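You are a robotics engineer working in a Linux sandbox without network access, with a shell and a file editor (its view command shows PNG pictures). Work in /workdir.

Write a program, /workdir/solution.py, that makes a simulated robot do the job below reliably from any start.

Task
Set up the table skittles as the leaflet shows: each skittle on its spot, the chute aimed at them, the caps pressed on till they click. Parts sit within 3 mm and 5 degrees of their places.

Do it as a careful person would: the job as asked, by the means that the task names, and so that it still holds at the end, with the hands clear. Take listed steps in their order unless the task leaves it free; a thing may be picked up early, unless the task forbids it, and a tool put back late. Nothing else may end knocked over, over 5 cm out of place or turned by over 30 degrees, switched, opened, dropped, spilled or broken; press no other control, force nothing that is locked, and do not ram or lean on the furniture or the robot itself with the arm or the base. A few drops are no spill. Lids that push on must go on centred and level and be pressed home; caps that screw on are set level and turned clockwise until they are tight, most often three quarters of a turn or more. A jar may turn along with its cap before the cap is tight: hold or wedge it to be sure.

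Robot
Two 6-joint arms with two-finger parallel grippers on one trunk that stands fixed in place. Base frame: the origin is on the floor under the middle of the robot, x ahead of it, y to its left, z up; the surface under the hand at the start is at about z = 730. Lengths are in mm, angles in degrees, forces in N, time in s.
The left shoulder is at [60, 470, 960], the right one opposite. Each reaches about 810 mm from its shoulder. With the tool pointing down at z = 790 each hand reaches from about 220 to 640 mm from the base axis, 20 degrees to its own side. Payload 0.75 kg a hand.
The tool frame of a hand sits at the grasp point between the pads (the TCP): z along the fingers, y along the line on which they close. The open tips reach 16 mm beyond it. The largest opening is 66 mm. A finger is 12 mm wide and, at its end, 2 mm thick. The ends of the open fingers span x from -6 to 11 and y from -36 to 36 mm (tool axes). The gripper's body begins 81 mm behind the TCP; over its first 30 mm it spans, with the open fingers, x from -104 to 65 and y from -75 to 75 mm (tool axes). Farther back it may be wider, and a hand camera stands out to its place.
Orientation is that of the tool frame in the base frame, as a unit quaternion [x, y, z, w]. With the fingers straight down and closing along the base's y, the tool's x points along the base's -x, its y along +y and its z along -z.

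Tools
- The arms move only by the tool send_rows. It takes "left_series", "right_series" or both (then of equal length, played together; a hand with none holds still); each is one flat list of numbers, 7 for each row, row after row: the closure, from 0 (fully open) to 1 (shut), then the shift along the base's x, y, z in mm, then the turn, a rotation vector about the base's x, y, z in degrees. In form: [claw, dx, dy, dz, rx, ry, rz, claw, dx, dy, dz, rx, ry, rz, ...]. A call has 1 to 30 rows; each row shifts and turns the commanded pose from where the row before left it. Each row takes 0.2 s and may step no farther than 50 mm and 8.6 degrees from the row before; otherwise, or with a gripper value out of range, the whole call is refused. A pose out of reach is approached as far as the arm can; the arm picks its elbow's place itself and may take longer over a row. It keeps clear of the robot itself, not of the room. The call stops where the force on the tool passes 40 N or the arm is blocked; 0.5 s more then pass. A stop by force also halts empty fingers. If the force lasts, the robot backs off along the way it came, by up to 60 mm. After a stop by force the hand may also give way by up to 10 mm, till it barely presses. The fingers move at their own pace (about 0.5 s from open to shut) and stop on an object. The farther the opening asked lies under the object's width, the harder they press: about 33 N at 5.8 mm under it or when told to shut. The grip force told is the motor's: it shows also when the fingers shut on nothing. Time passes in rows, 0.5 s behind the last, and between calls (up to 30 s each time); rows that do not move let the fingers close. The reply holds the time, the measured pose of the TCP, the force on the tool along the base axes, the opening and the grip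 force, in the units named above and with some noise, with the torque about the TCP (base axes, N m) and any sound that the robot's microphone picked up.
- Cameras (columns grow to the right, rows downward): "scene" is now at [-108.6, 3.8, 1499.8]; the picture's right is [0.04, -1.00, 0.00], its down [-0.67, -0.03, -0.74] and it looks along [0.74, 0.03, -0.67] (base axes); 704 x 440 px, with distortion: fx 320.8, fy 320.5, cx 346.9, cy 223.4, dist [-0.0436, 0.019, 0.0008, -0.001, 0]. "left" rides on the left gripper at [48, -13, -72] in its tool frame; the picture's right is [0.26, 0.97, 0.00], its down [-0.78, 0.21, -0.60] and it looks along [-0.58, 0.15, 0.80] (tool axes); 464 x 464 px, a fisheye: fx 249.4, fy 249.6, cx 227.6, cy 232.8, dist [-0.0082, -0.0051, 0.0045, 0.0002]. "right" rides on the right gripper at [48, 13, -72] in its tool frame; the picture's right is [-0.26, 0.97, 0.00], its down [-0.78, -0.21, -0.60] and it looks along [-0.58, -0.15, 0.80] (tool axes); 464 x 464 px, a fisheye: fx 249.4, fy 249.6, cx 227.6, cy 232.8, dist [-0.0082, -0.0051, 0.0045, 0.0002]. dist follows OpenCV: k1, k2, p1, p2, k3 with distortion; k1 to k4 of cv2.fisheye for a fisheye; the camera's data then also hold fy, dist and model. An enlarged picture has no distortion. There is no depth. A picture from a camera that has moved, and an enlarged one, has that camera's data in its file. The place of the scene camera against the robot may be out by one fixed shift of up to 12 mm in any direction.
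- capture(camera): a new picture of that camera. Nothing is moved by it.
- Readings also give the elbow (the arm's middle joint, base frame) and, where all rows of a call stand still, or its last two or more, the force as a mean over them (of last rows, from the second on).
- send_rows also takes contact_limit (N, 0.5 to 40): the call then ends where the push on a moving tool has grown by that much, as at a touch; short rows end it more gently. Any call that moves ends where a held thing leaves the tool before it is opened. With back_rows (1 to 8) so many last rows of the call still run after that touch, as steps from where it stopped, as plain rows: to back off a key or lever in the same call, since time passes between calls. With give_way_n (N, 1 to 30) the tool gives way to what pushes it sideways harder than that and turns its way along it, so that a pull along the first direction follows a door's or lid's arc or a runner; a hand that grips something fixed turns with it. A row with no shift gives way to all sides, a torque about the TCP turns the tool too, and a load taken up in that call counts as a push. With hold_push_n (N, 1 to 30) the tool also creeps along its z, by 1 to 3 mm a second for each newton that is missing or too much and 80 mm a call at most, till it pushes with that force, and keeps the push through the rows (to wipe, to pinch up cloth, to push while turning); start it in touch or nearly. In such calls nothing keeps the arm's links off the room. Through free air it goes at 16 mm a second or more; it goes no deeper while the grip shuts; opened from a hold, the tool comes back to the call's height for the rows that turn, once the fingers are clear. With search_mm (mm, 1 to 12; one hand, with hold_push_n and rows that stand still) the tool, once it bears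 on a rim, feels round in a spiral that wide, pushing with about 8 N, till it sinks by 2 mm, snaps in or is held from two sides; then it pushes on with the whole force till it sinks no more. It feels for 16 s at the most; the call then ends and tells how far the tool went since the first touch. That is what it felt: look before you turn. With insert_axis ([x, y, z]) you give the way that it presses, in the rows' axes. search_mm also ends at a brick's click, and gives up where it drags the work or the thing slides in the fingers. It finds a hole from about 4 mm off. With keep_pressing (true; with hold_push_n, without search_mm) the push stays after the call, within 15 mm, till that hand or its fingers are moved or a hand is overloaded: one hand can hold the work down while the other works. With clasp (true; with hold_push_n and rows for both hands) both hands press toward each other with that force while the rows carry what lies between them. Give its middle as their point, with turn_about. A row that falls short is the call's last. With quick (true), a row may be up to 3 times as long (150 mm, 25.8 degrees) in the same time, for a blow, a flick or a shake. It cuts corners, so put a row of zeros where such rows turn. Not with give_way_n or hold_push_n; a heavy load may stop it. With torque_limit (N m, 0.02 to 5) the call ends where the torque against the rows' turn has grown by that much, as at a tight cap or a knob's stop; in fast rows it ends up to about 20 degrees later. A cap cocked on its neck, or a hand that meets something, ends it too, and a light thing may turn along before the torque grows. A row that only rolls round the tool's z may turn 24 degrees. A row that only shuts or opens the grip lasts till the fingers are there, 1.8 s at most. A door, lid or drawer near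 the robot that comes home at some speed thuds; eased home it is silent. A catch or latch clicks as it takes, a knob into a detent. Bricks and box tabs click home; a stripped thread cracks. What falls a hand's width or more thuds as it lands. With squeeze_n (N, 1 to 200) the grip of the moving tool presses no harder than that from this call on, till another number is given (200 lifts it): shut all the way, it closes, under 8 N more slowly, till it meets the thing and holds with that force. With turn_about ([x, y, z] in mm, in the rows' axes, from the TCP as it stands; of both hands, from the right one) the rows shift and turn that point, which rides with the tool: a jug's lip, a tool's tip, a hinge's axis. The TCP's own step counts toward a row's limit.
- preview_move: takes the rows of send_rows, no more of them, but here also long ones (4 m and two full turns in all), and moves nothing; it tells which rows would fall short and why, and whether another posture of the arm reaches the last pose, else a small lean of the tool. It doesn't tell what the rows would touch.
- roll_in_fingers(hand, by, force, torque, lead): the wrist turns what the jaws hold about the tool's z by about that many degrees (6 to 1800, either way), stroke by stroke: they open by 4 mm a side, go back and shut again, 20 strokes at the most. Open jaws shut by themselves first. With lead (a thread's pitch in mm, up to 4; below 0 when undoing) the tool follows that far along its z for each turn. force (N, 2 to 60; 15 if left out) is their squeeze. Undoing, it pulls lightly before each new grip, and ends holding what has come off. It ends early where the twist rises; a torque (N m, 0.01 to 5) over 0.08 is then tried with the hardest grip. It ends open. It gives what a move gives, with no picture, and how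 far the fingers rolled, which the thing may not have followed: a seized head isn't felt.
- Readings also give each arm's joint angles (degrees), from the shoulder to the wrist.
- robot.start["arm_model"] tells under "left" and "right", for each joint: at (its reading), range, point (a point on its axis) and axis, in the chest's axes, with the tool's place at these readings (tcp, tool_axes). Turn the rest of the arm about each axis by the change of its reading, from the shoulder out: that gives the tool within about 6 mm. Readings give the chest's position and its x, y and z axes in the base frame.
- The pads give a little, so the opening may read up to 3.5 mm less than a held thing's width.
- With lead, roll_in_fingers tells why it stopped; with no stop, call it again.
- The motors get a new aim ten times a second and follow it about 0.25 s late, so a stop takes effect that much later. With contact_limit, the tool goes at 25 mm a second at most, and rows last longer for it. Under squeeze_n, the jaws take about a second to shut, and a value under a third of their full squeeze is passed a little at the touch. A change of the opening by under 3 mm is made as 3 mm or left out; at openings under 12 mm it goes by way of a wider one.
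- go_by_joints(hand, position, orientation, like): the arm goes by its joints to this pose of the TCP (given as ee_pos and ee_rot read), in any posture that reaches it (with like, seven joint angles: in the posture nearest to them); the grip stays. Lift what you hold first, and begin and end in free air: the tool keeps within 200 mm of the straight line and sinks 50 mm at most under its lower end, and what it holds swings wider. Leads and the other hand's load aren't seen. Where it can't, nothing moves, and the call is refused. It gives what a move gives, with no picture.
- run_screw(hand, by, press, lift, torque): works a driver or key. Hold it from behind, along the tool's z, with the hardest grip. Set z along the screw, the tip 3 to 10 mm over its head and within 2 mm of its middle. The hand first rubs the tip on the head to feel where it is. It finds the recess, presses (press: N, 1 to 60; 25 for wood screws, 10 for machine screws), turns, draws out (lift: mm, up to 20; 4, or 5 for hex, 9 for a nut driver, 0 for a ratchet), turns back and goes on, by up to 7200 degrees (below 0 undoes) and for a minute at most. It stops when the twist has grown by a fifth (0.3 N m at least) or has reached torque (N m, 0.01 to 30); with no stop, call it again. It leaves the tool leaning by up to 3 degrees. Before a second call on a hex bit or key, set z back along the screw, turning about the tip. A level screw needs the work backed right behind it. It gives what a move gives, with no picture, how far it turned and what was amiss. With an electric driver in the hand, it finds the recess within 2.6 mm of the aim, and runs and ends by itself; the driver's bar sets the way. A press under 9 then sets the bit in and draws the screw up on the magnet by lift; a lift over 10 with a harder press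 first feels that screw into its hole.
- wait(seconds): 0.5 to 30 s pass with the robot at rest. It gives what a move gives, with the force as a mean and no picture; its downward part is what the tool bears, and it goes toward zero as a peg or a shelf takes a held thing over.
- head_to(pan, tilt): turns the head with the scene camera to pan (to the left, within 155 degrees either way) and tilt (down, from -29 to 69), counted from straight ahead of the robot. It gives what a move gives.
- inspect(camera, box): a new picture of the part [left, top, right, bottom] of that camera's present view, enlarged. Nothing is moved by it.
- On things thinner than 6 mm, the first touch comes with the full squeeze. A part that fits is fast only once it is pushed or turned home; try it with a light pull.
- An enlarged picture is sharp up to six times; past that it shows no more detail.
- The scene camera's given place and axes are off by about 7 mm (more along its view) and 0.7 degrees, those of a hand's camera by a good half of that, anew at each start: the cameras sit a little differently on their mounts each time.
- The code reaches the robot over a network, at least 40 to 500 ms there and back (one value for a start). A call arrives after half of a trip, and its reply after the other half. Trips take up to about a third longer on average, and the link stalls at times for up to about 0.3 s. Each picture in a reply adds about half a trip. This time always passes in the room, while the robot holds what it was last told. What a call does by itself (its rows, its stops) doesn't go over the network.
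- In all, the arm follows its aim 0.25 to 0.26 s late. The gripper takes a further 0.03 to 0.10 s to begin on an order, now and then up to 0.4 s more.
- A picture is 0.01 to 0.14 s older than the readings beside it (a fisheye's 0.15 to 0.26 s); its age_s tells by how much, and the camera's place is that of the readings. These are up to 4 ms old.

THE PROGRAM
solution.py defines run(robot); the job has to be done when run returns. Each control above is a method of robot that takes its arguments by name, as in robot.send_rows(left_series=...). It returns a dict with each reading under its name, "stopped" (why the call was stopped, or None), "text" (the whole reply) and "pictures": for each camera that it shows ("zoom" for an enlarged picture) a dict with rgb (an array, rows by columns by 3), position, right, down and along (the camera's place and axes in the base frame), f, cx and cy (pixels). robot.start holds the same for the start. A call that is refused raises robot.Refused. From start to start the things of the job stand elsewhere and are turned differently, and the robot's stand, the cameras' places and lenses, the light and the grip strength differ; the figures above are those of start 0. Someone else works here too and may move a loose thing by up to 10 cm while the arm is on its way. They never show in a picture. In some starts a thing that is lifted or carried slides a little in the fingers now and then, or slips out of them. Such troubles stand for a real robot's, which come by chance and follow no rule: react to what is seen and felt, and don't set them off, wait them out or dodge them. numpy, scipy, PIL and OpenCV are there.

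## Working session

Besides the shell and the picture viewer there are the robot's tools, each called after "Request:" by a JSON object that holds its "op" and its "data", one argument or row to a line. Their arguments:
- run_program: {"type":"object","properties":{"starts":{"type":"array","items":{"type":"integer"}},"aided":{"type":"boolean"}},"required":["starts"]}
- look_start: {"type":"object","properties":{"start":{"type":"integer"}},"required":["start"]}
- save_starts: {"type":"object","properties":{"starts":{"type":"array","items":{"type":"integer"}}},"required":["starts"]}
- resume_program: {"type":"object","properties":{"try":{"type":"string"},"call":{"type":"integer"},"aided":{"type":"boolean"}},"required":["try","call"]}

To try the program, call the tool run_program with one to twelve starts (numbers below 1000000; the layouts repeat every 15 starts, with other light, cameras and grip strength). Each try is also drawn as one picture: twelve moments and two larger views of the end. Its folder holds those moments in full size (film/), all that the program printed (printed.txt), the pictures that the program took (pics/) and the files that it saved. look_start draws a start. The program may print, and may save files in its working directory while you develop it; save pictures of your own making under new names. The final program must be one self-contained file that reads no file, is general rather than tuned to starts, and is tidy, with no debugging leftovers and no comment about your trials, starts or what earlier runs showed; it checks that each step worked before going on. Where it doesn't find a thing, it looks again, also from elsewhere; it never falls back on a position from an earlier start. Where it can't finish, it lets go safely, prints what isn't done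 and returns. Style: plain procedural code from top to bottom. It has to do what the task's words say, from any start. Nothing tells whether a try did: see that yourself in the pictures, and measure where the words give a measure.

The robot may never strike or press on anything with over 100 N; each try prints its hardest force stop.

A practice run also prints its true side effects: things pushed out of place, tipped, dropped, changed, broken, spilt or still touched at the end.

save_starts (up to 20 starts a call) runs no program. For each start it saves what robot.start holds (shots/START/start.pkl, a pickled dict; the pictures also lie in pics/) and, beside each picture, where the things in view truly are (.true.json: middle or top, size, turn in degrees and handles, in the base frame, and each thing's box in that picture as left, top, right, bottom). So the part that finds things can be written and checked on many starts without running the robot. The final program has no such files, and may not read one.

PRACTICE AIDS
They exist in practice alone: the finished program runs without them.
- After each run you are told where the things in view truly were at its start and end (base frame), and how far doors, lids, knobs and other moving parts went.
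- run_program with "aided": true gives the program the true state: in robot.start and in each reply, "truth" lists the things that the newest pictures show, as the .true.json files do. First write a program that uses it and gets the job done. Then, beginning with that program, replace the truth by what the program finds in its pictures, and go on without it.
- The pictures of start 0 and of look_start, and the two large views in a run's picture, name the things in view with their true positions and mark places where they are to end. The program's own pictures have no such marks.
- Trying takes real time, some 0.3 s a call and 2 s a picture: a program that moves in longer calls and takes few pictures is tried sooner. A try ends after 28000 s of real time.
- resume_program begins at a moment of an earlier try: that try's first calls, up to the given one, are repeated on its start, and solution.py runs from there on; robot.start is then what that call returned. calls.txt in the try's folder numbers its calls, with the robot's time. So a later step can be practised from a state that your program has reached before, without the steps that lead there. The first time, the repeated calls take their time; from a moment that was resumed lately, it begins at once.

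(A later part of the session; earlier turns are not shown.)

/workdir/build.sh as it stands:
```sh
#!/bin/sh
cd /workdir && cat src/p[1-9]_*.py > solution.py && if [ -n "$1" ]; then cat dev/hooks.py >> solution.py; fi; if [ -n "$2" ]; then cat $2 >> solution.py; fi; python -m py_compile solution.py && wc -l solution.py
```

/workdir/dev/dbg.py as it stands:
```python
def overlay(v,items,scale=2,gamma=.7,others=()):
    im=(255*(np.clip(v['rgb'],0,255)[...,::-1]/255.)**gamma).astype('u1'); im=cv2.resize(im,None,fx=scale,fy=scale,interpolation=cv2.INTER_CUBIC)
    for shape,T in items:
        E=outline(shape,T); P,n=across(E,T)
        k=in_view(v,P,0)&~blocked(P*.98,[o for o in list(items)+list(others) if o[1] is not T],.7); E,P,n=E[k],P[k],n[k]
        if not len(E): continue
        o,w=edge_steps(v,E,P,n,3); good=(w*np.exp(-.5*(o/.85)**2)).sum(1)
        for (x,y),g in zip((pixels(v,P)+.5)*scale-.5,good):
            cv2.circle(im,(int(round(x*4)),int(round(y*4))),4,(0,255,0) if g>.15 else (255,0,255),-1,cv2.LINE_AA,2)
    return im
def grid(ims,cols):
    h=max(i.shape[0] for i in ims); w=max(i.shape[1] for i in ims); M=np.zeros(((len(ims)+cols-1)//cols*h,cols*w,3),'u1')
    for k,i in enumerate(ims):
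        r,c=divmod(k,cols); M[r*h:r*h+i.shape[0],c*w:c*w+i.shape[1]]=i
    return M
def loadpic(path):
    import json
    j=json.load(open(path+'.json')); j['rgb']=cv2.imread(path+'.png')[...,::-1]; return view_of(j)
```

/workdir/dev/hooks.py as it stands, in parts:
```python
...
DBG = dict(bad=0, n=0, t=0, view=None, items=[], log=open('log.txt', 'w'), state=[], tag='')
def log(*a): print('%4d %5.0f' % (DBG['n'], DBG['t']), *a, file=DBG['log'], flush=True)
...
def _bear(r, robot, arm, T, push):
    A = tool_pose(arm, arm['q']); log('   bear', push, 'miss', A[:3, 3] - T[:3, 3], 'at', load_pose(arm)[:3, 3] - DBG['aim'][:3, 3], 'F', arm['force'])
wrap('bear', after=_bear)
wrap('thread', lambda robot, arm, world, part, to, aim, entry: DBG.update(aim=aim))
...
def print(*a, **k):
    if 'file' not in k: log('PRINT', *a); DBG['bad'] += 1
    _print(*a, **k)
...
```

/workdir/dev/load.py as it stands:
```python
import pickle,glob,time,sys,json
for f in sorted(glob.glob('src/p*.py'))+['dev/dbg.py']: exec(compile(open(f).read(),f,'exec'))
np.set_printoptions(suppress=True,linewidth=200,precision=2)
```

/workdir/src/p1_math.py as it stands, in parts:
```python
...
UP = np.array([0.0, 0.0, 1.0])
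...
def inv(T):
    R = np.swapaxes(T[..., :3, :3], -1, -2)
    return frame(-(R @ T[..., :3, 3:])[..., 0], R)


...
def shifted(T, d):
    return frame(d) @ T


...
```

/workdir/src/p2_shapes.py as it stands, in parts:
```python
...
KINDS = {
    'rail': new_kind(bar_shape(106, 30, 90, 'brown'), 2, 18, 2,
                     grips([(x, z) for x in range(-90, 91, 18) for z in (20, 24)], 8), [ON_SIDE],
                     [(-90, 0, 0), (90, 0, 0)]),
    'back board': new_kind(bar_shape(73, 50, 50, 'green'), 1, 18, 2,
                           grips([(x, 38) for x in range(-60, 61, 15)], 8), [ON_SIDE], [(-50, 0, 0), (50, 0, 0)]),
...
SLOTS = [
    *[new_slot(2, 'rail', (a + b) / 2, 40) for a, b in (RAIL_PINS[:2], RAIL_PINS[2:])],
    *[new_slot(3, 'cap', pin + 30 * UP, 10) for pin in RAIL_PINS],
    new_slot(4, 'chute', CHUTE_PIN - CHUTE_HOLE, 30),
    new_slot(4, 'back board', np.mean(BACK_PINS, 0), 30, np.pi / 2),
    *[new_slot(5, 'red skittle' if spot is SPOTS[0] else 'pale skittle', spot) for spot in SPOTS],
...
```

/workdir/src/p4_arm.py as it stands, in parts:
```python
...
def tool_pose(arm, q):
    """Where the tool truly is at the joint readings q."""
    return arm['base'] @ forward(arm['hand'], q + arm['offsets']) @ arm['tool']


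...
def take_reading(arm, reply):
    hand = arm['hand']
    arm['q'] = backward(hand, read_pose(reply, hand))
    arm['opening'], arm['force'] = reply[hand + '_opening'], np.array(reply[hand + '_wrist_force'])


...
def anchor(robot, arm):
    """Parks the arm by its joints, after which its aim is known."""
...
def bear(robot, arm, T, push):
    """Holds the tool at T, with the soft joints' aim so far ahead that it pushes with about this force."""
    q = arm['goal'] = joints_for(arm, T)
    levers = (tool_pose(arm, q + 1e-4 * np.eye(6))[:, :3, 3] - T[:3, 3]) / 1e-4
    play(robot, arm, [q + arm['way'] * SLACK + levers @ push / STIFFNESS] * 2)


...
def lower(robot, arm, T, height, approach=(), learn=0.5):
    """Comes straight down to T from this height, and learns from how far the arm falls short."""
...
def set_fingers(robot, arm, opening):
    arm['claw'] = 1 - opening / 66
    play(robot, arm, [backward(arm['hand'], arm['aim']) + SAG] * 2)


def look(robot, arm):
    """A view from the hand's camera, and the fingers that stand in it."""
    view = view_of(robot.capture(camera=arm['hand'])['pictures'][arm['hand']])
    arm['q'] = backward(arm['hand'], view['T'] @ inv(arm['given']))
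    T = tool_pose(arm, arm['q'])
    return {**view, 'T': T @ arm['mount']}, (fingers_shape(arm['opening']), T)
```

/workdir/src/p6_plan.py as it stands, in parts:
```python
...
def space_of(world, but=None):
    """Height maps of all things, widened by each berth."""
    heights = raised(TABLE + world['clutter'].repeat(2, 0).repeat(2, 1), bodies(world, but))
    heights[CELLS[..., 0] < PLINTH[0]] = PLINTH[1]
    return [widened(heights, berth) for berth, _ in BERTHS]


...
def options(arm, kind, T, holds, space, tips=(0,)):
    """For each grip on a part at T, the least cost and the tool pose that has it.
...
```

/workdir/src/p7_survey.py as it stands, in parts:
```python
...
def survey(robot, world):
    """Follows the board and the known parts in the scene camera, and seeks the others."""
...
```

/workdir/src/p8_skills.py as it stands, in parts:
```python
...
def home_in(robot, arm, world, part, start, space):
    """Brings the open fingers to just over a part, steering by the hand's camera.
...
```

```bash
cd /workdir && cat dev/see.py; ls runs/016_start0/pics | head -100 | tr '\n' ' '; sed -n 1,5p runs/016_start0/calls.txt
```

```text
exec(open('dev/load.py').read())
def run_dir(tag): return sorted(glob.glob('runs/'+tag+'*'))[0] if not tag.startswith('runs') else tag
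def load_run(tag):
    d=run_dir(tag); st,cal=pickle.load(open(d+'/state.pkl','rb'))
    pics=[p[:-4] for p in sorted(glob.glob(d+'/pics/*.png'),key=lambda p:int(p.split('/')[-1].split('_')[0])) if p.endswith(('left.png','right.png')) and not p.split('/')[-1].startswith('000')]
    looks=[s for s in st if not isinstance(s[1],str)]
    pics=pics[len(pics)-len(looks):] if len(pics)>len(looks) else pics
    return d,{s[0]:(p,s[1],s[2]) for p,s in zip(pics,looks)},{s[0]:pickle.loads(s[2]) for s in st if isinstance(s[1],str)},cal
def shape_of(n): return BOARD if n=='board' else KINDS[n]['shape']
if __name__=='__main__':
    d,looks,worlds,cal=load_run(sys.argv[1]); scale=float(sys.argv[2]); ims=[]; crop=None
    for a in sys.argv[3:]:
        if ',' in a: crop=[int(int(x)*scale) for x in a.split(',')]; continue
        p,T,items=looks[int(a)]; v=loadpic(p); last={}
        for it in items[1:]:
            if it[0]!='other': last[it[0]]=(shape_of(it[0]),it[2])
        im=overlay(v,[(fingers_shape(items[0][1]),items[0][2]),*last.values()],scale)
        if crop: im=im[crop[1]:crop[3],crop[0]:crop[2]].copy()
        cv2.putText(im,a,(5,20),0,.7,(0,255,255),2); ims.append(im)
    cv2.imwrite('v/see.jpg',grid(ims,min(len(ims),max(1,int(1900//ims[0].shape[1])))),[1,88])
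000_left.json 000_left.png 000_right.json 000_right.png 000_scene.json 000_scene.png 004_scene.json 004_scene.png 005_zoom.json 005_zoom.png 006_zoom.json 006_zoom.png 007_zoom.json 007_zoom.png 008_zoom.json 008_zoom.png 012_left.json 012_left.png 016_left.json 016_left.png 020_left.json 020_left.png 024_left.json 024_left.png 028_left.json 028_left.png 032_left.json 032_left.png 036_left.json 036_left.png 039_left.json 039_left.png 043_left.json 043_left.png 047_left.json 047_left.png 055_right.json 055_right.png 059_right.json 059_right.png 063_right.json 063_right.png 067_right.json 067_right.png 071_right.json 071_right.png 075_right.json 075_right.png 078_right.json 078_right.png 082_right.json 082_right.png 086_right.json 086_right.png 088_right.json 088_right.png 092_zoom.json 092_zoom.png 093_zoom.json 093_zoom.png 097_right.json 097_right.png 099_right.json 099_right.png 104_right.json 104_right.png 108_right.json 108_right.png 110_right.json 110_right.png 113_right.json 113_right.png 115_right.json 115_right.png 117_right.json 117_right.png 119_right.json 119_right.png 124_right.json 124_right.png 128_zoom.json 128_zoom.png 129_zoom.json 129_zoom.png 133_left.json 133_left.png 135_left.json 135_left.png 142_left.json 142_left.png 145_left.json 145_left.png 156_right.json 156_right.png 159_right.json 159_right.png 163_right.json 163_right.png 166_right.json 166_right.png 1 1.8 s go_by_joints
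2 3.5 s go_by_joints
3 4.6 s head_to
4 4.7 s capture
5 4.8 s inspect
```

```bash
cd /workdir && export OMP_NUM_THREADS=1 OPENBLAS_NUM_THREADS=1 && python dev/see.py 016 3 140,130,340,330 292 297 300 340 343 374 && python - <<'E'
import cv2
print(cv2.imread('v/see.jpg').shape)
E
```

```text
(1200, 1800, 3)
```

View /workdir/v/see.jpg

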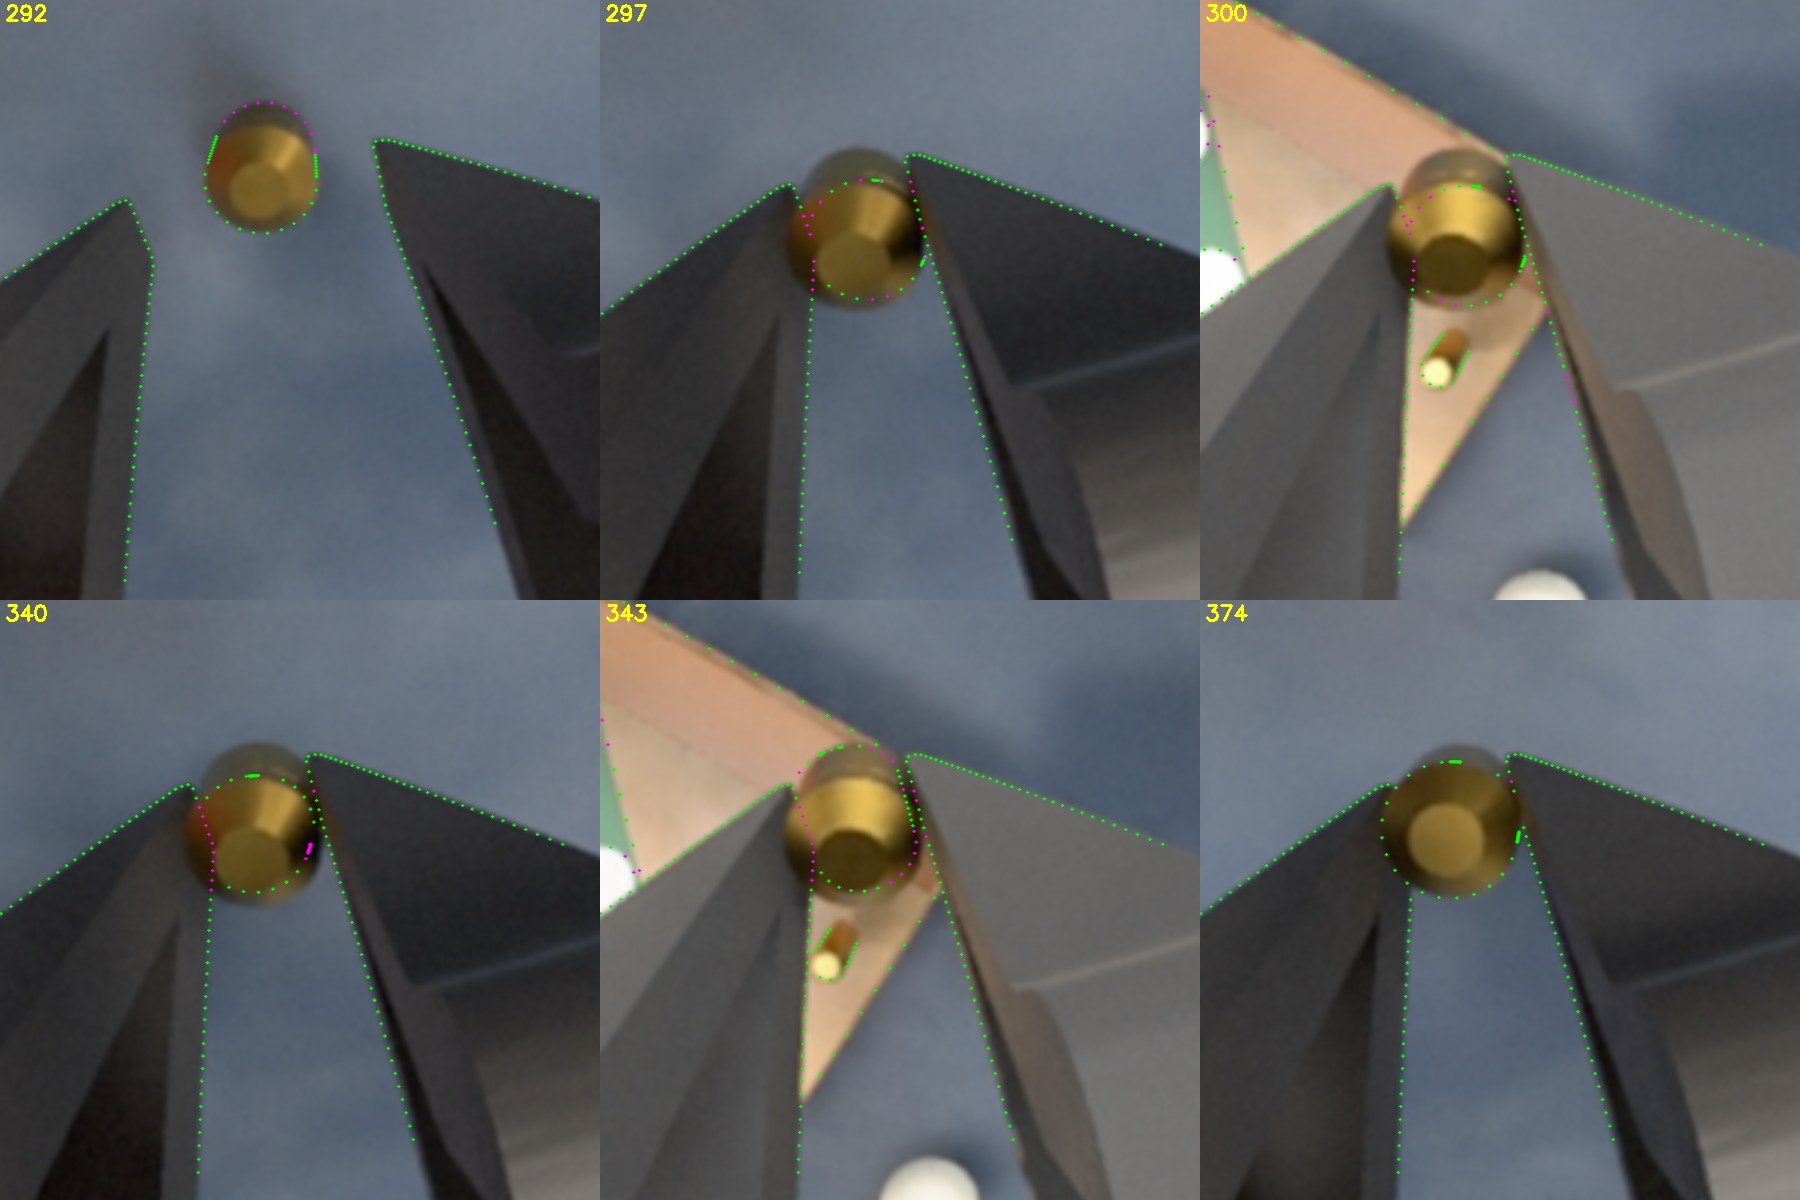

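```bash
cd /workdir && cp solution.py dev/solution_016.py && cat > solution.py <<'E'
def run(robot):
    def show(r):
        print([l for l in r['text'].split('\n') if not l.startswith(('left', 'chest', 'head', 'right_elbow', 'right_joint', 'right_wrist_torque'))])
    show(robot.start)
    r = robot.send_rows(right_series=[1,0,0,0,0,0,0]*5, hold_push_n=22, search_mm=4, insert_axis=[0,0,-1]); show(r)
    robot.capture(camera='right')
    r = robot.send_rows(right_series=[1,0,0,0,0,0,0]*3); show(r)
    r = robot.send_rows(right_series=[0.5,0,0,0,0,0,0]*3); show(r)
    r = robot.send_rows(right_series=[0.5,0,0,10,0,0,0]*3+[0.5,0,0,0,0,0,0]); show(r)
    robot.capture(camera='right')
E
sed -n 376,382p runs/016_start0/calls.txt
```

```text
376 755.1 s send_rows
377 755.2 s capture
378 757.2 s send_rows
379 757.3 s capture
380 758.9 s send_rows
381 760.5 s send_rows
382 761.4 s send_rows
```

Request:
{"op": "resume_program", "data": {
  "try": "016_start0",
  "call": 380
}}

```text
start 0: the program ran to its end; ended at 777 s after 6 calls; force stops 0; side effects: none; picture: runs/017_start0/film.png
truly, at the start (base frame, mm): skittle board middle [525.0, -70.0, 759.0], turned -90.0 degrees; side rail middle [656.0, 55.0, 745.0], turned -92.0 degrees; side rail middle [663.0, -181.0, 745.0], turned -92.0 degrees; green back board middle [778.0, -389.0, 755.0], turned 44.0 degrees; red chute middle [733.0, 377.0, 762.0], turned 153.0 degrees; pale skittle middle [514.0, 222.0, 766.0], turned 55.0 degrees; pale skittle middle [459.0, 215.0, 766.0], turned 146.0 degrees; pale skittle middle [463.0, 317.0, 766.0], turned 124.0 degrees; pale skittle middle [585.0, 218.0, 766.0], turned -116.0 degrees; red skittle middle [638.0, 224.0, 766.0], turned -178.0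 degrees; pale skittle middle [509.0, 290.0, 766.0], turned -72.0 degrees; pale skittle middle [362.0, 203.0, 766.0], turned 10.0 degrees; pale skittle middle [393.0, 139.0, 766.0], turned -105.0 degrees; pale skittle middle [287.0, 284.0, 766.0], turned -173.0 degrees; cream ball middle [518.0, -337.0, 744.0], turned -151.0 degrees; cream ball middle [366.0, -224.0, 744.0], turned -175.0 degrees
truly, at the end (base frame, mm): skittle board middle [525.0, -70.0, 759.0], turned -90.0 degrees; side rail middle [609.0, -179.0, 763.0], turned -90.0 degrees; side rail middle [441.0, -179.0, 763.0], turned -90.0 degrees; green back board middle [778.0, -389.0, 755.0], turned 44.0 degrees; red chute middle [733.0, 377.0, 762.0], turned 153.0 degrees; pale skittle middle [514.0, 222.0, 766.0], turned 55.0 degrees; pale skittle middle [459.0, 215.0, 766.0], turned 146.0 degrees; pale skittle middle [463.0, 317.0, 766.0], turned 124.0 degrees; pale skittle middle [585.0, 218.0, 766.0], turned -116.0 degrees; red skittle middle [638.0, 224.0, 766.0], turned -178.0 degrees; pale skittle middle [509.0, 290.0, 766.0], turned -72.0 degrees; pale skittle middle [362.0, 203.0, 766.0], turned 10.0 degrees; pale skittle middle [393.0, 139.0, 766.0], turned -105.0 degrees; pale skittle middle [287.0, 284.0, 766.0], turned -173.0 degrees; cream ball middle [518.0, -337.0, 744.0], turned -151.0 degrees; cream ball middle [366.0, -224.0, 744.0], turned -175.0 degrees
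['time_s: 758.9', 'right_ee_pos: [438.3, -97.5, 809.4]', 'right_ee_rot: [0.665, 0.713, 0.163, -0.151]', 'right_wrist_force: [0.5, 0.2, 1.9]', 'right_opening: 15.0', 'right_gripper_force: 33.3', "right joints allow a turn about the tool's z of: [70.0, -270.0]"]
['time_s: 772.5', 'right_ee_pos: [431.8, -81.2, 791.3]', 'right_ee_rot: [0.661, 0.712, 0.181, -0.153]', 'right_wrist_force: [-0.7, -0.8, 3.0]', 'right_mean force: [-0.32, -0.65, 8.99]', 'right_opening: 15.0', 'right_gripper_force: 32.7', "right joints allow a turn about the tool's z of: [70.0, -270.0]", 'the right tool went since the first touch: [-7.1, 15.4, -11.7]', 'stopped in row 5 (right hand): it sank and bears again, or is held from two sides; the commanded pose is now the measured one']
['time_s: 773.7', 'right_ee_pos: [431.9, -81.2, 791.5]', 'right_ee_rot: [0.661, 0.712, 0.181, -0.153]', 'right_wrist_force: [-0.5, -0.6, 0.9]', 'right_mean force: [-0.94, -0.72, 2.05]', 'right_opening: 15.0', 'right_gripper_force: 33.1', "right joints allow a turn about the tool's z of: [70.0, -270.0]"]
['time_s: 775.1', 'right_ee_pos: [431.7, -81.1, 791.9]', 'right_ee_rot: [0.661, 0.712, 0.181, -0.153]', 'right_wrist_force: [0.2, -0.2, 0.2]', 'right_mean force: [0.05, 0.17, 0.2]', 'right_opening: 33.0', 'right_gripper_force: 0.0', "right joints allow a turn about the tool's z of: [70.0, -270.0]"]
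['time_s: 776.5', 'right_ee_pos: [427.1, -84.9, 804.6]', 'right_ee_rot: [0.664, 0.712, 0.166, -0.155]', 'right_wrist_force: [-0.4, 0.0, -2.0]', 'right_opening: 33.0', 'right_gripper_force: 0.1', "right joints allow a turn about the tool's z of: [70.0, -280.0]"]
```

```bash
cd /workdir && export OMP_NUM_THREADS=1 OPENBLAS_NUM_THREADS=1 && python dev/see.py 016 1.5 60,40,420,400 302 319 345 360 379 418 && cat dev/load.py
```

```text
import pickle,glob,time,sys,json
for f in sorted(glob.glob('src/p*.py'))+['dev/dbg.py']: exec(compile(open(f).read(),f,'exec'))
np.set_printoptions(suppress=True,linewidth=200,precision=2)
```

View /workdir/v/see.jpg

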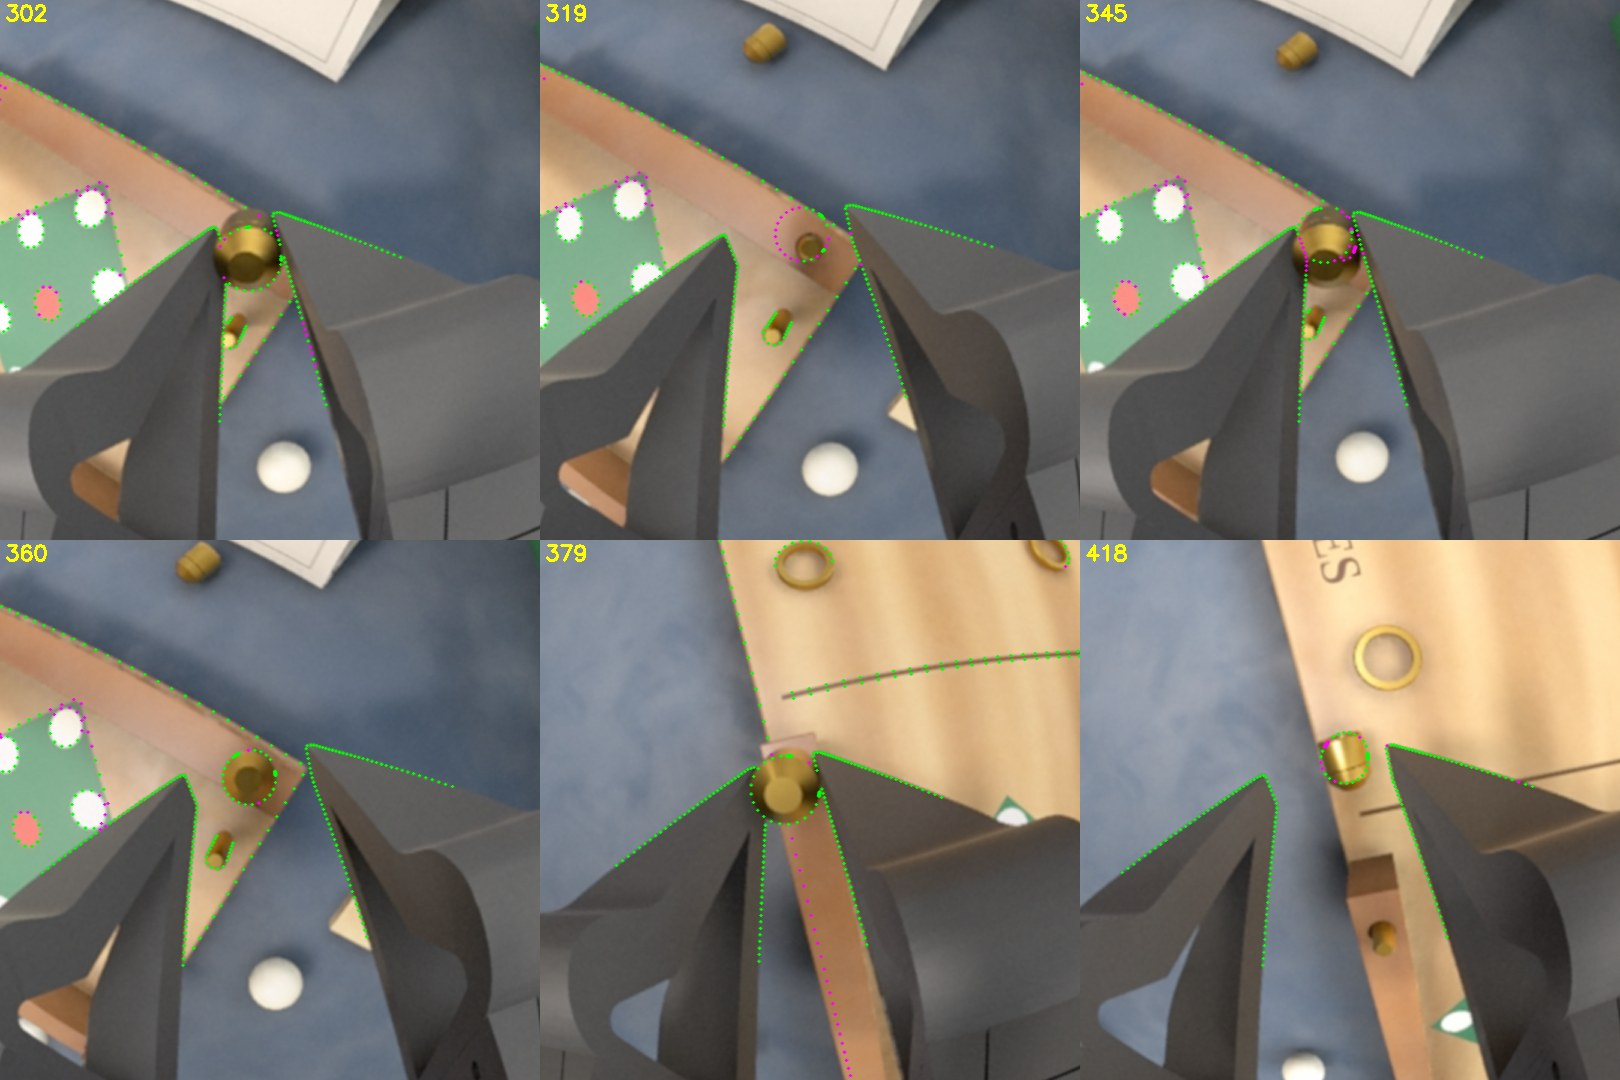

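```bash
cd /workdir && awk '$1>=93 && $1<197' runs/016_start0/log.txt | sed -E 's/ +/ /g' | cut -c1-150 | grep -v "fit board" | head -130
```

```text
 93 264 fit rail share 0.88 sight 0.61 n 62 [ 0. -0. 0.1] [ 0. 0. -0.1]
 93 264 in hand [ 0.2 0.5 -5.5] [0.9 1.4 0.5] open 17.1
 94 266 lower 16 miss [ 0.4 -0.3 0.9] rot 0.3 F [1.7 0. 0.4]
 95 266 fit rail share 0.88 sight 0.61 n 62 [0.1 0.2 0.2] [ 0. 0.1 -0.1]
 95 266 in hand [ 0.4 0.6 -5.7] [1.1 1.4 0.5] open 17.1
 96 268 lower 8 miss [ 0.8 -0.4 1.3] rot 0.5 F [0.6 0.2 2.4]
 97 268 fit rail share 0.84 sight 0.61 n 60 [0.1 0.2 0.5] [ 0.5 0.1 -0.2]
 97 268 fit rail share 0.85 sight 0.61 n 61 [ 0.2 2.2 -0.9] [-1.7 0.1 -0.3]
 97 268 in hand [ 0.4 0.6 -5.7] [1. 1.9 0.6] open 17.1
 98 269 lower 3 miss [ 0.7 -0.8 2. ] rot 0.5 F [-3. -3.2 4.5]
 98 269 release [1.4 2. ] F [-3. -3.2 4.5]
 99 270 fingers 38 38.1 F [-2.3 -2.9 1. ]
 101 272 fit rail share 0.88 sight 0.59 n 61 [ 0. 1. -0.] [ 0. -0. 0.1]
 101 272 PLACED rail [-1. 0. -0.] yaw 0.1
 106 283 SURVEY [531.2 -53.7] -90.0 missing [] fallen [] filled 1
 106 283 PICK rail left [662.7 71.3 745. ] hold [41.9 0. 30.6] tilt 34 tip -30 q [ -29. 69. 38. -10. 39. -114.] -> [340. 0. 730.] False
 108 298 lower 62 miss [-2.7 1.6 -7.8] rot 1.0 F [-1. 0.9 0.8]
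 109 298 fit rail share 0.93 sight 0.70 n 111 [-1.9 -0.1 -0.2] [-0. -0. -0.1]
 110 300 lower 22 miss [-2.4 1.5 -6.2] rot 1.1 F [-7.3 4.1 1. ]
 111 300 fit rail share 0.96 sight 0.69 n 112 [0.4 0.5 0. ] [-0. 0. -0.]
 112 301 lower 10 miss [ 0.2 -1.3 -2. ] rot 0.4 F [ 2.5 -0.4 1.3]
 113 303 lower 30 miss [ 0.9 -0.9 5.8] rot 0.3 F [-3.6 1.4 1.2]
 114 305 lower 10 miss [1.2 0.6 0.5] rot 0.3 F [-8.1 4.2 2.3]
 115 306 fingers 0 17.1 F [-2.3 1.4 3.5]
 117 308 fit rail share 0.88 sight 0.62 n 63 [ 0.4 0. -0.9] [-1.1 -0.4 -0.9]
 117 308 in hand [-2.1 0. 3.8] [0.4 1.4 0.3] open 17.1
 117 308 SET
 119 317 lower 95 miss [ 1.8 -0.7 5. ] rot 0.8 F [ 1.6 -0.6 0.8]
 120 317 fit rail share 0.93 sight 0.61 n 66 [ 0. -0.1 0. ] [ 0.1 0.1 -0.1]
 120 317 in hand [-1.9 -0. 3.8] [0.3 1.2 0.4] open 17.1
 121 319 lower 25 miss [-1. -0.4 1.6] rot 0.4 F [ 0.9 -1.6 1.9]
 122 320 lower 0 miss [-0.4 -0.3 2.2] rot 0.3 F [-2.9 3.5 6. ]
 122 320 release [0.8 0.6] F [-2.9 3.5 6. ]
 123 321 fingers 38 38.1 F [-1.7 1. 1. ]
 127 335 PICK rail right [339.5 -0.2 745. ] hold [24.7 0. 29.7] tilt 25 tip 0 q [ 51. 39. 97. 34. 30. 110.] -> [ 615.1 -164.2 748. ] True
 129 346 lower 62 miss [-0.7 -0.9 -1.9] rot 0.6 F [0.7 0.5 0.8]
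 130 346 fit rail share 0.89 sight 0.97 n 100 [ 0.6 -3. 0.8] [-0. 0. -0.1]
 131 348 lower 22 miss [ 1. -0.5 -0.5] rot 0.3 F [0.2 0.5 1.5]
 132 348 fit rail share 0.85 sight 0.84 n 82 [0.1 0.3 0.3] [-0. 0. -0.]
 133 351 lower 21 miss [-0.2 -0.2 0.3] rot 0.3 F [-1.3 -2. 1.5]
 134 352 fingers 0 17.1 F [-3.4 -2.6 0.8]
 136 354 fit rail share 0.81 sight 0.71 n 71 [ 0.3 -0.7 0.9] [ 0.2 0.4 -0.3]
 136 354 fit rail share 0.82 sight 0.72 n 69 [0.4 0.6 2.8] [ 1.5 0.4 -0.6]
 136 354 in hand [ 0.1 0.3 -0.7] [0.2 0.2 0.4] open 17.1
 136 354 PUT q [18. 64. 42. 25. 70. 96.]
 138 364 lower 32 miss [-1.2 0.3 -3.4] rot 0.5 F [1.3 1. 1.9]
 139 364 fit rail share 0.85 sight 0.73 n 88 [ 0. -0.8 0.3] [-0.1 0.1 -0.1]
 139 364 in hand [-0.1 0. -0.3] [ 0.1 -0.2 0.1] open 17.1
 140 366 lower 20 miss [-0.5 0.3 -0.3] rot 0.1 F [1.6 1.1 0.6]
 141 366 fit rail share 0.86 sight 0.74 n 91 [-0. -0.8 0. ] [-0.3 -0.2 0. ]
 141 366 in hand [-0.2 -0. -0.1] [-0.1 -0.4 -0.1] open 17.1
 142 367 lower 10 miss [-2.1 -0.4 -3.5] rot 0.7 F [-5.6 -1.7 0.1]
 143 369 lower 11 miss [ 0.5 -0.4 0.2] rot 0.2 F [-1.5 -0.1 1.1]
 144 369 fit rail share 0.84 sight 0.75 n 94 [-0. -1. -0.] [-0.3 -0.1 0. ]
 144 369 fit rail share 0.89 sight 0.73 n 92 [-0.8 -0.2 0.2] [ 0.1 2.4 -0. ]
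 144 369 in hand [-0.4 -0.1 -0.2] [-0.1 -0.4 -0.1] open 17.1
 145 371 lower 16 miss [ 1.1 -1.6 0.9] rot 0.5 F [0.4 0.6 0.7]
 146 371 fit rail share 0.82 sight 0.76 n 94 [-0.2 -1. -0.2] [-0.4 0.3 0. ]
 146 371 fit rail share 0.87 sight 0.75 n 98 [-0.8 -0.1 -0. ] [-0.2 2.1 0. ]
 146 371 in hand [-0.5 -0.1 -0.1] [ 0.3 -0.5 0.1] open 17.1
 147 373 lower 16 miss [ 0.9 -0.9 1.4] rot 0.5 F [ 0.2 -0.8 0.4]
 148 373 fit rail share 0.80 sight 0.74 n 85 [-0.3 -0.9 -0.2] [-0.7 0.6 0.2]
 148 373 fit rail share 0.84 sight 0.73 n 84 [-0.9 0. -1.7] [-0.7 2.6 0.2]
 148 373 in hand [-0.2 -0.1 -0. ] [ 0.6 -0.7 0.1] open 17.1
 149 375 lower 7 miss [ 0.1 -0.5 0.2] rot 0.4 F [-4.8 -0.7 2.1]
 150 375 fit rail share 0.75 sight 0.75 n 85 [-0.3 -1. -0.3] [-0.5 0.6 0.2]
 150 375 fit rail share 0.84 sight 0.73 n 87 [-1. -0. -0.2] [-0.3 2.7 0.2]
 150 375 in hand [-0.4 -0.2 0.1] [ 0.6 -0.6 0.1] open 17.1
 150 375 release [0. 0.4] F [-4.8 -0.7 2.1]
 151 377 fingers 38 38.1 F [-5.3 -1.5 -0.2]
 153 378 fit rail share 0.86 sight 0.82 n 82 [-0.5 0.8 -0.1] [ 0. -0. -0.]
 153 378 PLACED rail [-0.8 -0.5 -0.1] yaw -0.0
 158 390 SURVEY [531.2 -53.7] -90.1 missing [] fallen [] filled 2
 158 390 PICK cap right [ 501.9 -387.9 739.2] hold [ 9. 0. 16.9] tilt 32 tip 0 q [ -4. 36. 111. 61. 35. 60.] -> [615.2 -74.3 778. ] True
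 160 399 lower 74 miss [-1.4 -1. -1. ] rot 0.5 F [ 0.2 -0.2 1.1]
 161 399 fit cap share 0.69 sight 1.00 n 28 [ 0.1 -0.7 -0. ] [ 0. 0. -0.]
 162 402 lower 22 miss [-0.3 1.3 -0.3] rot 0.5 F [-2.4 -1.3 1.3]
 163 402 fit cap share 1.00 sight 1.00 n 40 [ 0.1 -0.5 0. ] [-0. 0. 0.]
 164 403 lower 10 miss [-0.6 0.5 -0.1] rot 0.5 F [-3.2 0.5 1.3]
 165 405 lower 22 miss [ 0.3 -1.4 -0.2] rot 0.4 F [-3. -0.1 2.2]
 166 406 fingers 0 15.0 F [-3.3 -0.4 1.8]
 168 408 fit cap share 0.91 sight 0.93 n 36 [-0.7 -0.8 0.3] [0.2 0.1 0.1]
 168 408 in hand [-0. -0.2 -0.8] [ 0.2 -0. 0. ] open 15.0
 168 408 PUT q [ 33. 57. 55. 11. 39. 158.]
 170 420 lower 32 miss [-0.5 -0.9 -4.8] rot 0.5 F [1.6 0.9 1.4]
 171 420 fit cap share 0.80 sight 0.93 n 32 [-0.8 -0.7 0.5] [ 0.2 -0.1 0. ]
 171 420 fit cap share 0.98 sight 0.88 n 37 [-0.3 -0.8 2.2] [ 1. -2.3 -0.3]
 171 420 in hand [ 1. 0.3 -2.3] [-1. 5.2 -0.2] open 15.0
 172 422 lower 20 miss [-0.2 0.2 -1.2] rot 0.1 F [ 0.1 -0.4 1.4]
 173 422 fit cap share 0.98 sight 0.89 n 38 [-0.3 0.1 -0.2] [0. 0.3 0.1]
 173 422 in hand [ 0.8 0.1 -2.1] [-0.7 5. -0.2] open 15.0
 174 424 lower 10 miss [-0.6 -0.3 -0.4] rot 0.2 F [ 0.9 -0.1 0.7]
 175 426 lower 11 miss [ 0.5 -1.1 0.9] rot 0.3 F [-0.7 -0.9 2.1]
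 176 427 lower 7 miss [0.1 0.1 2.6] rot 0.1 F [-2.9 -1. 5. ]
 177 428 lower 3 miss [ 0.1 -0. 2.5] rot 0.3 F [-4.8 -3.2 6.6]
 178 429 bear [-0. -0. -5.] miss [-0. -0. 0.9] at [ 0.8 -1. 2.4] F [-2.5 -1.2 10.9]
 179 430 bear [ 0. 0. -6.] miss [-0. -0. 1.2] at [-0. 0. 2.1] F [-5.6 -3.9 10.5]
 180 431 bear [ -0.9 -0.8 -10. ] miss [-0. -0.3 1.6] at [-0. -0.3 2.2] F [-1.3 -1.8 11.8]
 181 432 bear [ -0.6 -1. -14. ] miss [ 0.2 -0.2 1.4] at [ 0.1 -0.2 2. ] F [-5.3 -3.7 14.8]
 182 433 bear [ -1.4 -1.7 -18. ] miss [ 0.2 -0.3 1.4] at [ 0.1 -0.3 1.9] F [-4.7 -3.3 17.9]
 183 434 bear [ -2.1 -2.4 -22. ] miss [-0.3 -0.7 -0.4] at [-0.3 -0.7 0.1] F [ 0.4 -0.1 21.9]
 184 435 bear [ -1.2 -2. -26. ] miss [-0.5 -0.8 1.6] at [-0.5 -0.8 0.2] F [ 3.1 1.4 23.4]
 185 436 bear [ 0.5 -1.3 -30. ] miss [-0.3 -0.9 1.5] at [-0.3 -0.8 0.2] F [-4.7 -2.9 24.8]
 186 437 bear [ -0.2 -1.8 -34. ] miss [-0.4 -1. 1.5] at [-0.4 -0.9 0.2] F [-0.7 0.1 28.6]
 187 438 bear [ 0.4 -1.4 -38. ] miss [-0.3 -1. 1.5] at [-0.3 -0.9 0.2] F [ 0.2 0.4 31.3]
 188 439 bear [ 1.2 -0.9 -42. ] miss [-0.2 -1. 1.4] at [-0.2 -0.9 0.1] F [-6.5 -2.1 33. ]
 189 440 bear [0. 0. 0.] miss [ 0. -0.3 -0.1] at [-0. -0.3 -0. ] F [-9.9 -5.8 7.1]
 189 440 release [ 0.3 -0. ] F [-9.9 -5.8 7.1]
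 190 441 fingers 32 32.1 F [-4.4 -3. 1.9]
 192 443 fit cap share 0.97 sight 1.00 n 41 [-0.5 -0.3 -0. ] [-0. 0. -0.]
 192 443 PLACED cap [ 0.3 -0.5 -0. ] yaw -0.0
```

```bash
cd /workdir && ls -t dev | head -20; grep -l "pickle.loads\|b64" dev/*.py; grep -n "snap" runs/013_start0/log.txt | head; grep -n -B12 -A6 "snap" runs/013_start0/log.txt | sed -E 's/ +/ /g' | cut -c1-150 | head -60; grep -l '"cap\|brass' shots/*/pics/*.true.json | head
```

```text
solution_016.py
sum.sh
hooks.py
exp8.py
t20.py
w7.pkl
w6.pkl
w14.pkl
w5.pkl
w13.pkl
w4.pkl
w12.pkl
w3.pkl
w11.pkl
w2.pkl
w10.pkl
w9.pkl
w1.pkl
w0.pkl
w8.pkl
dev/see.py
188: 173   437    TEXT ['heard: snap'] None
176- 164 427 in hand [-1.7 0.1 -1.4] [ 0.1 -0.4 0. ] open 15.0
177- 164 427 fit board share 0.87 sight 0.29 n 140 [-0.3 -0.3 0.2] [-0.1 0. -0. ]
178- 165 429 lower 21 miss [-4.5 0.6 -6.8] rot 1.3 F [-5. -1.7 1.5]
179- 166 429 fit cap share 1.00 sight 0.91 n 39 [-1.3 -1.1 -0.1] [0.3 0. 0.1]
180- 166 429 in hand [-1.7 -0.1 -1.1] [ 0.2 -0.1 0.1] open 15.0
181- 166 429 fit board share 0.87 sight 0.26 n 124 [-0.2 -0.4 0.4] [-0.1 0. -0. ]
182- 167 431 lower 9 miss [-1.4 -0.5 -2.7] rot 0.7 F [-4.3 -2.5 0.2]
183- 168 432 lower 10 miss [ 0.3 -0.8 1.3] rot 0.4 F [-5.8 -5.1 3.5]
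184- 169 433 press [-0.3 -1.6 3.1] F [ 7.9 6.4 -2.6]
185- 170 434 press [ 0.5 -1.4 1.6] F [2.5 2.5 5.1]
186- 171 435 press [ 0.7 -1.3 1.1] F [-0.3 -0.9 14.1]
187- 172 436 press [ 0.7 -1.4 1.1] F [-0.5 -1.8 15.8]
188: 173 437 TEXT ['heard: snap'] None
189- 173 437 press [ 0.5 -1.2 0.2] F [ 1.1 1.9 16.3]
190- 174 438 press [ 0.6 -1.2 0.2] F [-1.7 -1.2 19.7]
191- 175 439 press [ 0.7 -1.2 -0.7] F [ 0.6 1.1 19.7]
192- 176 440 press [ 0.5 -1.4 -2. ] F [ 6. 4.6 22.7]
193- 177 441 press [ 0.6 -1.3 -2.1] F [-1.3 0.2 23.1]
194- 178 442 press [ 0.7 -1.3 -2.2] F [ 0.8 -0.1 29.9]
```

```bash
cd /workdir && cat > dev/mkresume.py <<'E'
# usage: mkresume.py RUN SURVEYCALL [body.py] -> dev/_resume.py ; resume the run at SURVEYCALL
import pickle,sys,glob,base64,zlib
d=sorted(glob.glob('runs/'+sys.argv[1]+'*'))[0]; st,cal=pickle.load(open(d+'/state.pkl','rb'))
w=[pickle.loads(s[2]) for s in st if isinstance(s[1],str) and s[0]==int(sys.argv[2])][0]
blob=base64.b64encode(zlib.compress(pickle.dumps((w,{h:c[2] for h,c in cal.items()},{h:(None,None,c[2]) for h,c in cal.items()})))).decode()
body=open(sys.argv[3]).read() if len(sys.argv)>3 else 'def resumed(robot, arms, world): work(robot, arms, world)\n'
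open('dev/_resume.py','w').write(f'''
import base64, zlib
{body}
def _run(robot):
    world, arms, DBG['cal'] = pickle.loads(zlib.decompress(base64.b64decode({blob!r})))
    DBG['n'] = {sys.argv[2]}
    for part in world['parts']:
        if part['slot']: part['slot'] = next(s for s in SLOTS if s['kind'] == part['kind'] and np.allclose(s['T'], part['slot']['T'], atol=1.5))
    for arm in arms.values():
        arm.update(load=None); take_reading(arm, robot.start); arm['claw'] = 1 - arm['opening'] / 66; anchor(robot, arm)
    survey(robot, world)
    resumed(robot, arms, world)
''')
E
cat > dev/exp9.py <<'E'
def caps_truth(): return [(t.get('name'), t.get('middle')) for t in DBG.get('truth', []) if 'cap' in str(t.get('name'))]
def resumed(robot, arms, world):
    arm = arms['right']; part = next(p for p in world['parts'] if p['kind'] == 'cap' and p['slot'])
    space = space_of(world, part); holds = KINDS['cap']['grips']
    costs, poses = options(arm, 'cap', part['T'], holds, space); i = costs.argmin()
    T, clear = home_in(robot, arm, world, part, poses[i], space)
    log('TRUTH', [t.get('name') for t in DBG.get('truth', [])])
    tool = T @ inv(part['T']) @ poses[i]
    lower(robot, arm, shifted(tool, 1.5 * UP), clear); lower(robot, arm, shifted(tool, 1.5 * UP), 10)
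    set_fingers(robot, arm, 0)
    A = tool_pose(arm, arm['q'])
    for k in range(1, 9):
        bear(robot, arm, tool_pose(arm, arm['q']), 4 * k * UP)
        log('pull', k, tool_pose(arm, arm['q'])[:3, 3] - A[:3, 3], arm['force'], arm['opening'])
        if (tool_pose(arm, arm['q']) - A)[2, 3] > 12: break
    look(robot, arm)
E
sed -i "s/wrap('bear', after=_bear)/DBG['aim'] = np.eye(4)\nwrap('bear', after=_bear)/; s/'at', load_pose(arm)\[:3, 3\] - DBG\['aim'\]\[:3, 3\]/'at', arm['load'] and load_pose(arm)[:3, 3] - DBG['aim'][:3, 3]/" dev/hooks.py
python dev/mkresume.py 016 197 dev/exp9.py && ./build.sh dev dev/_resume.py
```

```text
1675 solution.py
```

Request:
{"op": "resume_program", "data": {
  "try": "016_start0",
  "call": 197,
  "aided": true
}}

```text
start 0: the program ran to its end; ended at 483 s after 19 calls; force stops 0; side effects: alley cap is still touched; picture: runs/018_start0/film.png
truly, at the start (base frame, mm): skittle board middle [525.0, -70.0, 759.0], turned -90.0 degrees; side rail middle [656.0, 55.0, 745.0], turned -92.0 degrees; side rail middle [663.0, -181.0, 745.0], turned -92.0 degrees; green back board middle [778.0, -389.0, 755.0], turned 44.0 degrees; red chute middle [733.0, 377.0, 762.0], turned 153.0 degrees; pale skittle middle [514.0, 222.0, 766.0], turned 55.0 degrees; pale skittle middle [459.0, 215.0, 766.0], turned 146.0 degrees; pale skittle middle [463.0, 317.0, 766.0], turned 124.0 degrees; pale skittle middle [585.0, 218.0, 766.0], turned -116.0 degrees; red skittle middle [638.0, 224.0, 766.0], turned -178.0 degrees; pale skittle middle [509.0, 290.0, 766.0], turned -72.0 degrees; pale skittle middle [362.0, 203.0, 766.0], turned 10.0 degrees; pale skittle middle [393.0, 139.0, 766.0], turned -105.0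 degrees; pale skittle middle [287.0, 284.0, 766.0], turned -173.0 degrees; cream ball middle [518.0, -337.0, 744.0], turned -151.0 degrees; cream ball middle [366.0, -224.0, 744.0], turned -175.0 degrees
truly, at the end (base frame, mm): skittle board middle [527.0, -69.0, 759.0], turned -89.0 degrees; side rail middle [612.0, -178.0, 763.0], turned -89.0 degrees; side rail middle [444.0, -179.0, 763.0], turned -89.0 degrees; green back board middle [778.0, -389.0, 755.0], turned 44.0 degrees; red chute middle [733.0, 377.0, 762.0], turned 153.0 degrees; pale skittle middle [514.0, 222.0, 766.0], turned 55.0 degrees; pale skittle middle [459.0, 215.0, 766.0], turned 146.0 degrees; pale skittle middle [463.0, 317.0, 766.0], turned 124.0 degrees; pale skittle middle [585.0, 218.0, 766.0], turned -116.0 degrees; red skittle middle [638.0, 224.0, 766.0], turned -178.0 degrees; pale skittle middle [509.0, 290.0, 766.0], turned -72.0 degrees; pale skittle middle [362.0, 203.0, 766.0], turned 10.0 degrees; pale skittle middle [393.0, 139.0, 766.0], turned -105.0 degrees; pale skittle middle [287.0, 284.0, 766.0], turned -173.0 degrees; cream ball middle [518.0, -337.0, 744.0], turned -151.0 degrees; cream ball middle [366.0, -224.0, 744.0], turned -175.0 degrees
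```

```bash
cd /workdir && sed -E 's/ +/ /g' runs/018_start0/log.txt | cut -c1-170 | grep -v bear
```

```text
 201 458 SURVEY [531.1 -53.7] -90.1 missing [] fallen [] filled 3
 203 470 lower 26 miss [-1. -1. -4.4] rot 0.7 F [0.3 0. 0.7]
 204 470 fit cap share 0.99 sight 1.00 n 42 [-0. -0.6 0. ] [ 0. 0. -0.]
 205 472 lower 22 miss [-0.6 0.7 -2.3] rot 0.4 F [-0.6 -0.7 1.7]
 206 472 fit cap share 0.97 sight 1.00 n 41 [-0.1 -0. 0.1] [ 0. 0. -0.]
 206 472 TRUTH ['skittle board', 'side rail', 'side rail', 'green back board', 'red chute', 'pale skittle', 'pale skittle', 'pale skittle', 'pale skittle', 'red skittle',
 207 475 lower 22 miss [-0.9 0.3 0.1] rot 0.1 F [0.1 1.3 0.8]
 208 476 lower 10 miss [-0.4 0.4 -0. ] rot 0.5 F [0.7 0.5 1.3]
 209 477 fingers 0 15.0 F [-3.4 -2.2 3.8]
 210 478 pull 1 [0.5 0.6 1.8] [-4.2 -3.6 3.5] 15.0
 211 479 pull 2 [0.4 0.6 1.7] [-2.3 -2.7 0.6] 15.0
 212 480 pull 3 [0.5 1. 2.4] [-7.8 -5.1 -2.1] 15.0
 213 481 pull 4 [0.6 1. 2.6] [-7.2 -4.7 -2.5] 15.0
 214 482 pull 5 [1.8 1.7 5.1] [-5.9 -2.8 -3. ] 15.0
 215 483 pull 6 [ 6.7 5.1 13.9] [ 1. 0.7 -3. ] 15.0
```

```bash
cd /workdir && grep TRUTH runs/018_start0/log.txt | cut -c150-; ls runs/018_start0/film | tail -4; python - <<'E'
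import cv2,glob,numpy as np
f=sorted(glob.glob('runs/018_start0/pics/*right.png'))[-1]
a=cv2.imread(f); im=cv2.imread('runs/018_start0/film.png'); print(im.shape)
h=im.shape[0]
b=im[int(h*0.58):]; b=cv2.resize(b,None,fx=464/b.shape[0],fy=464/b.shape[0])
cv2.imwrite('v/a.jpg',np.hstack([a,b]))
E
```

```text
kittle', 'red skittle', 'pale skittle', 'pale skittle', 'pale skittle', 'pale skittle', 'cream ball', 'cream ball']
08_292s.png
09_348s.png
10_415s.png
11_483s.png
(1000, 1280, 3)
```

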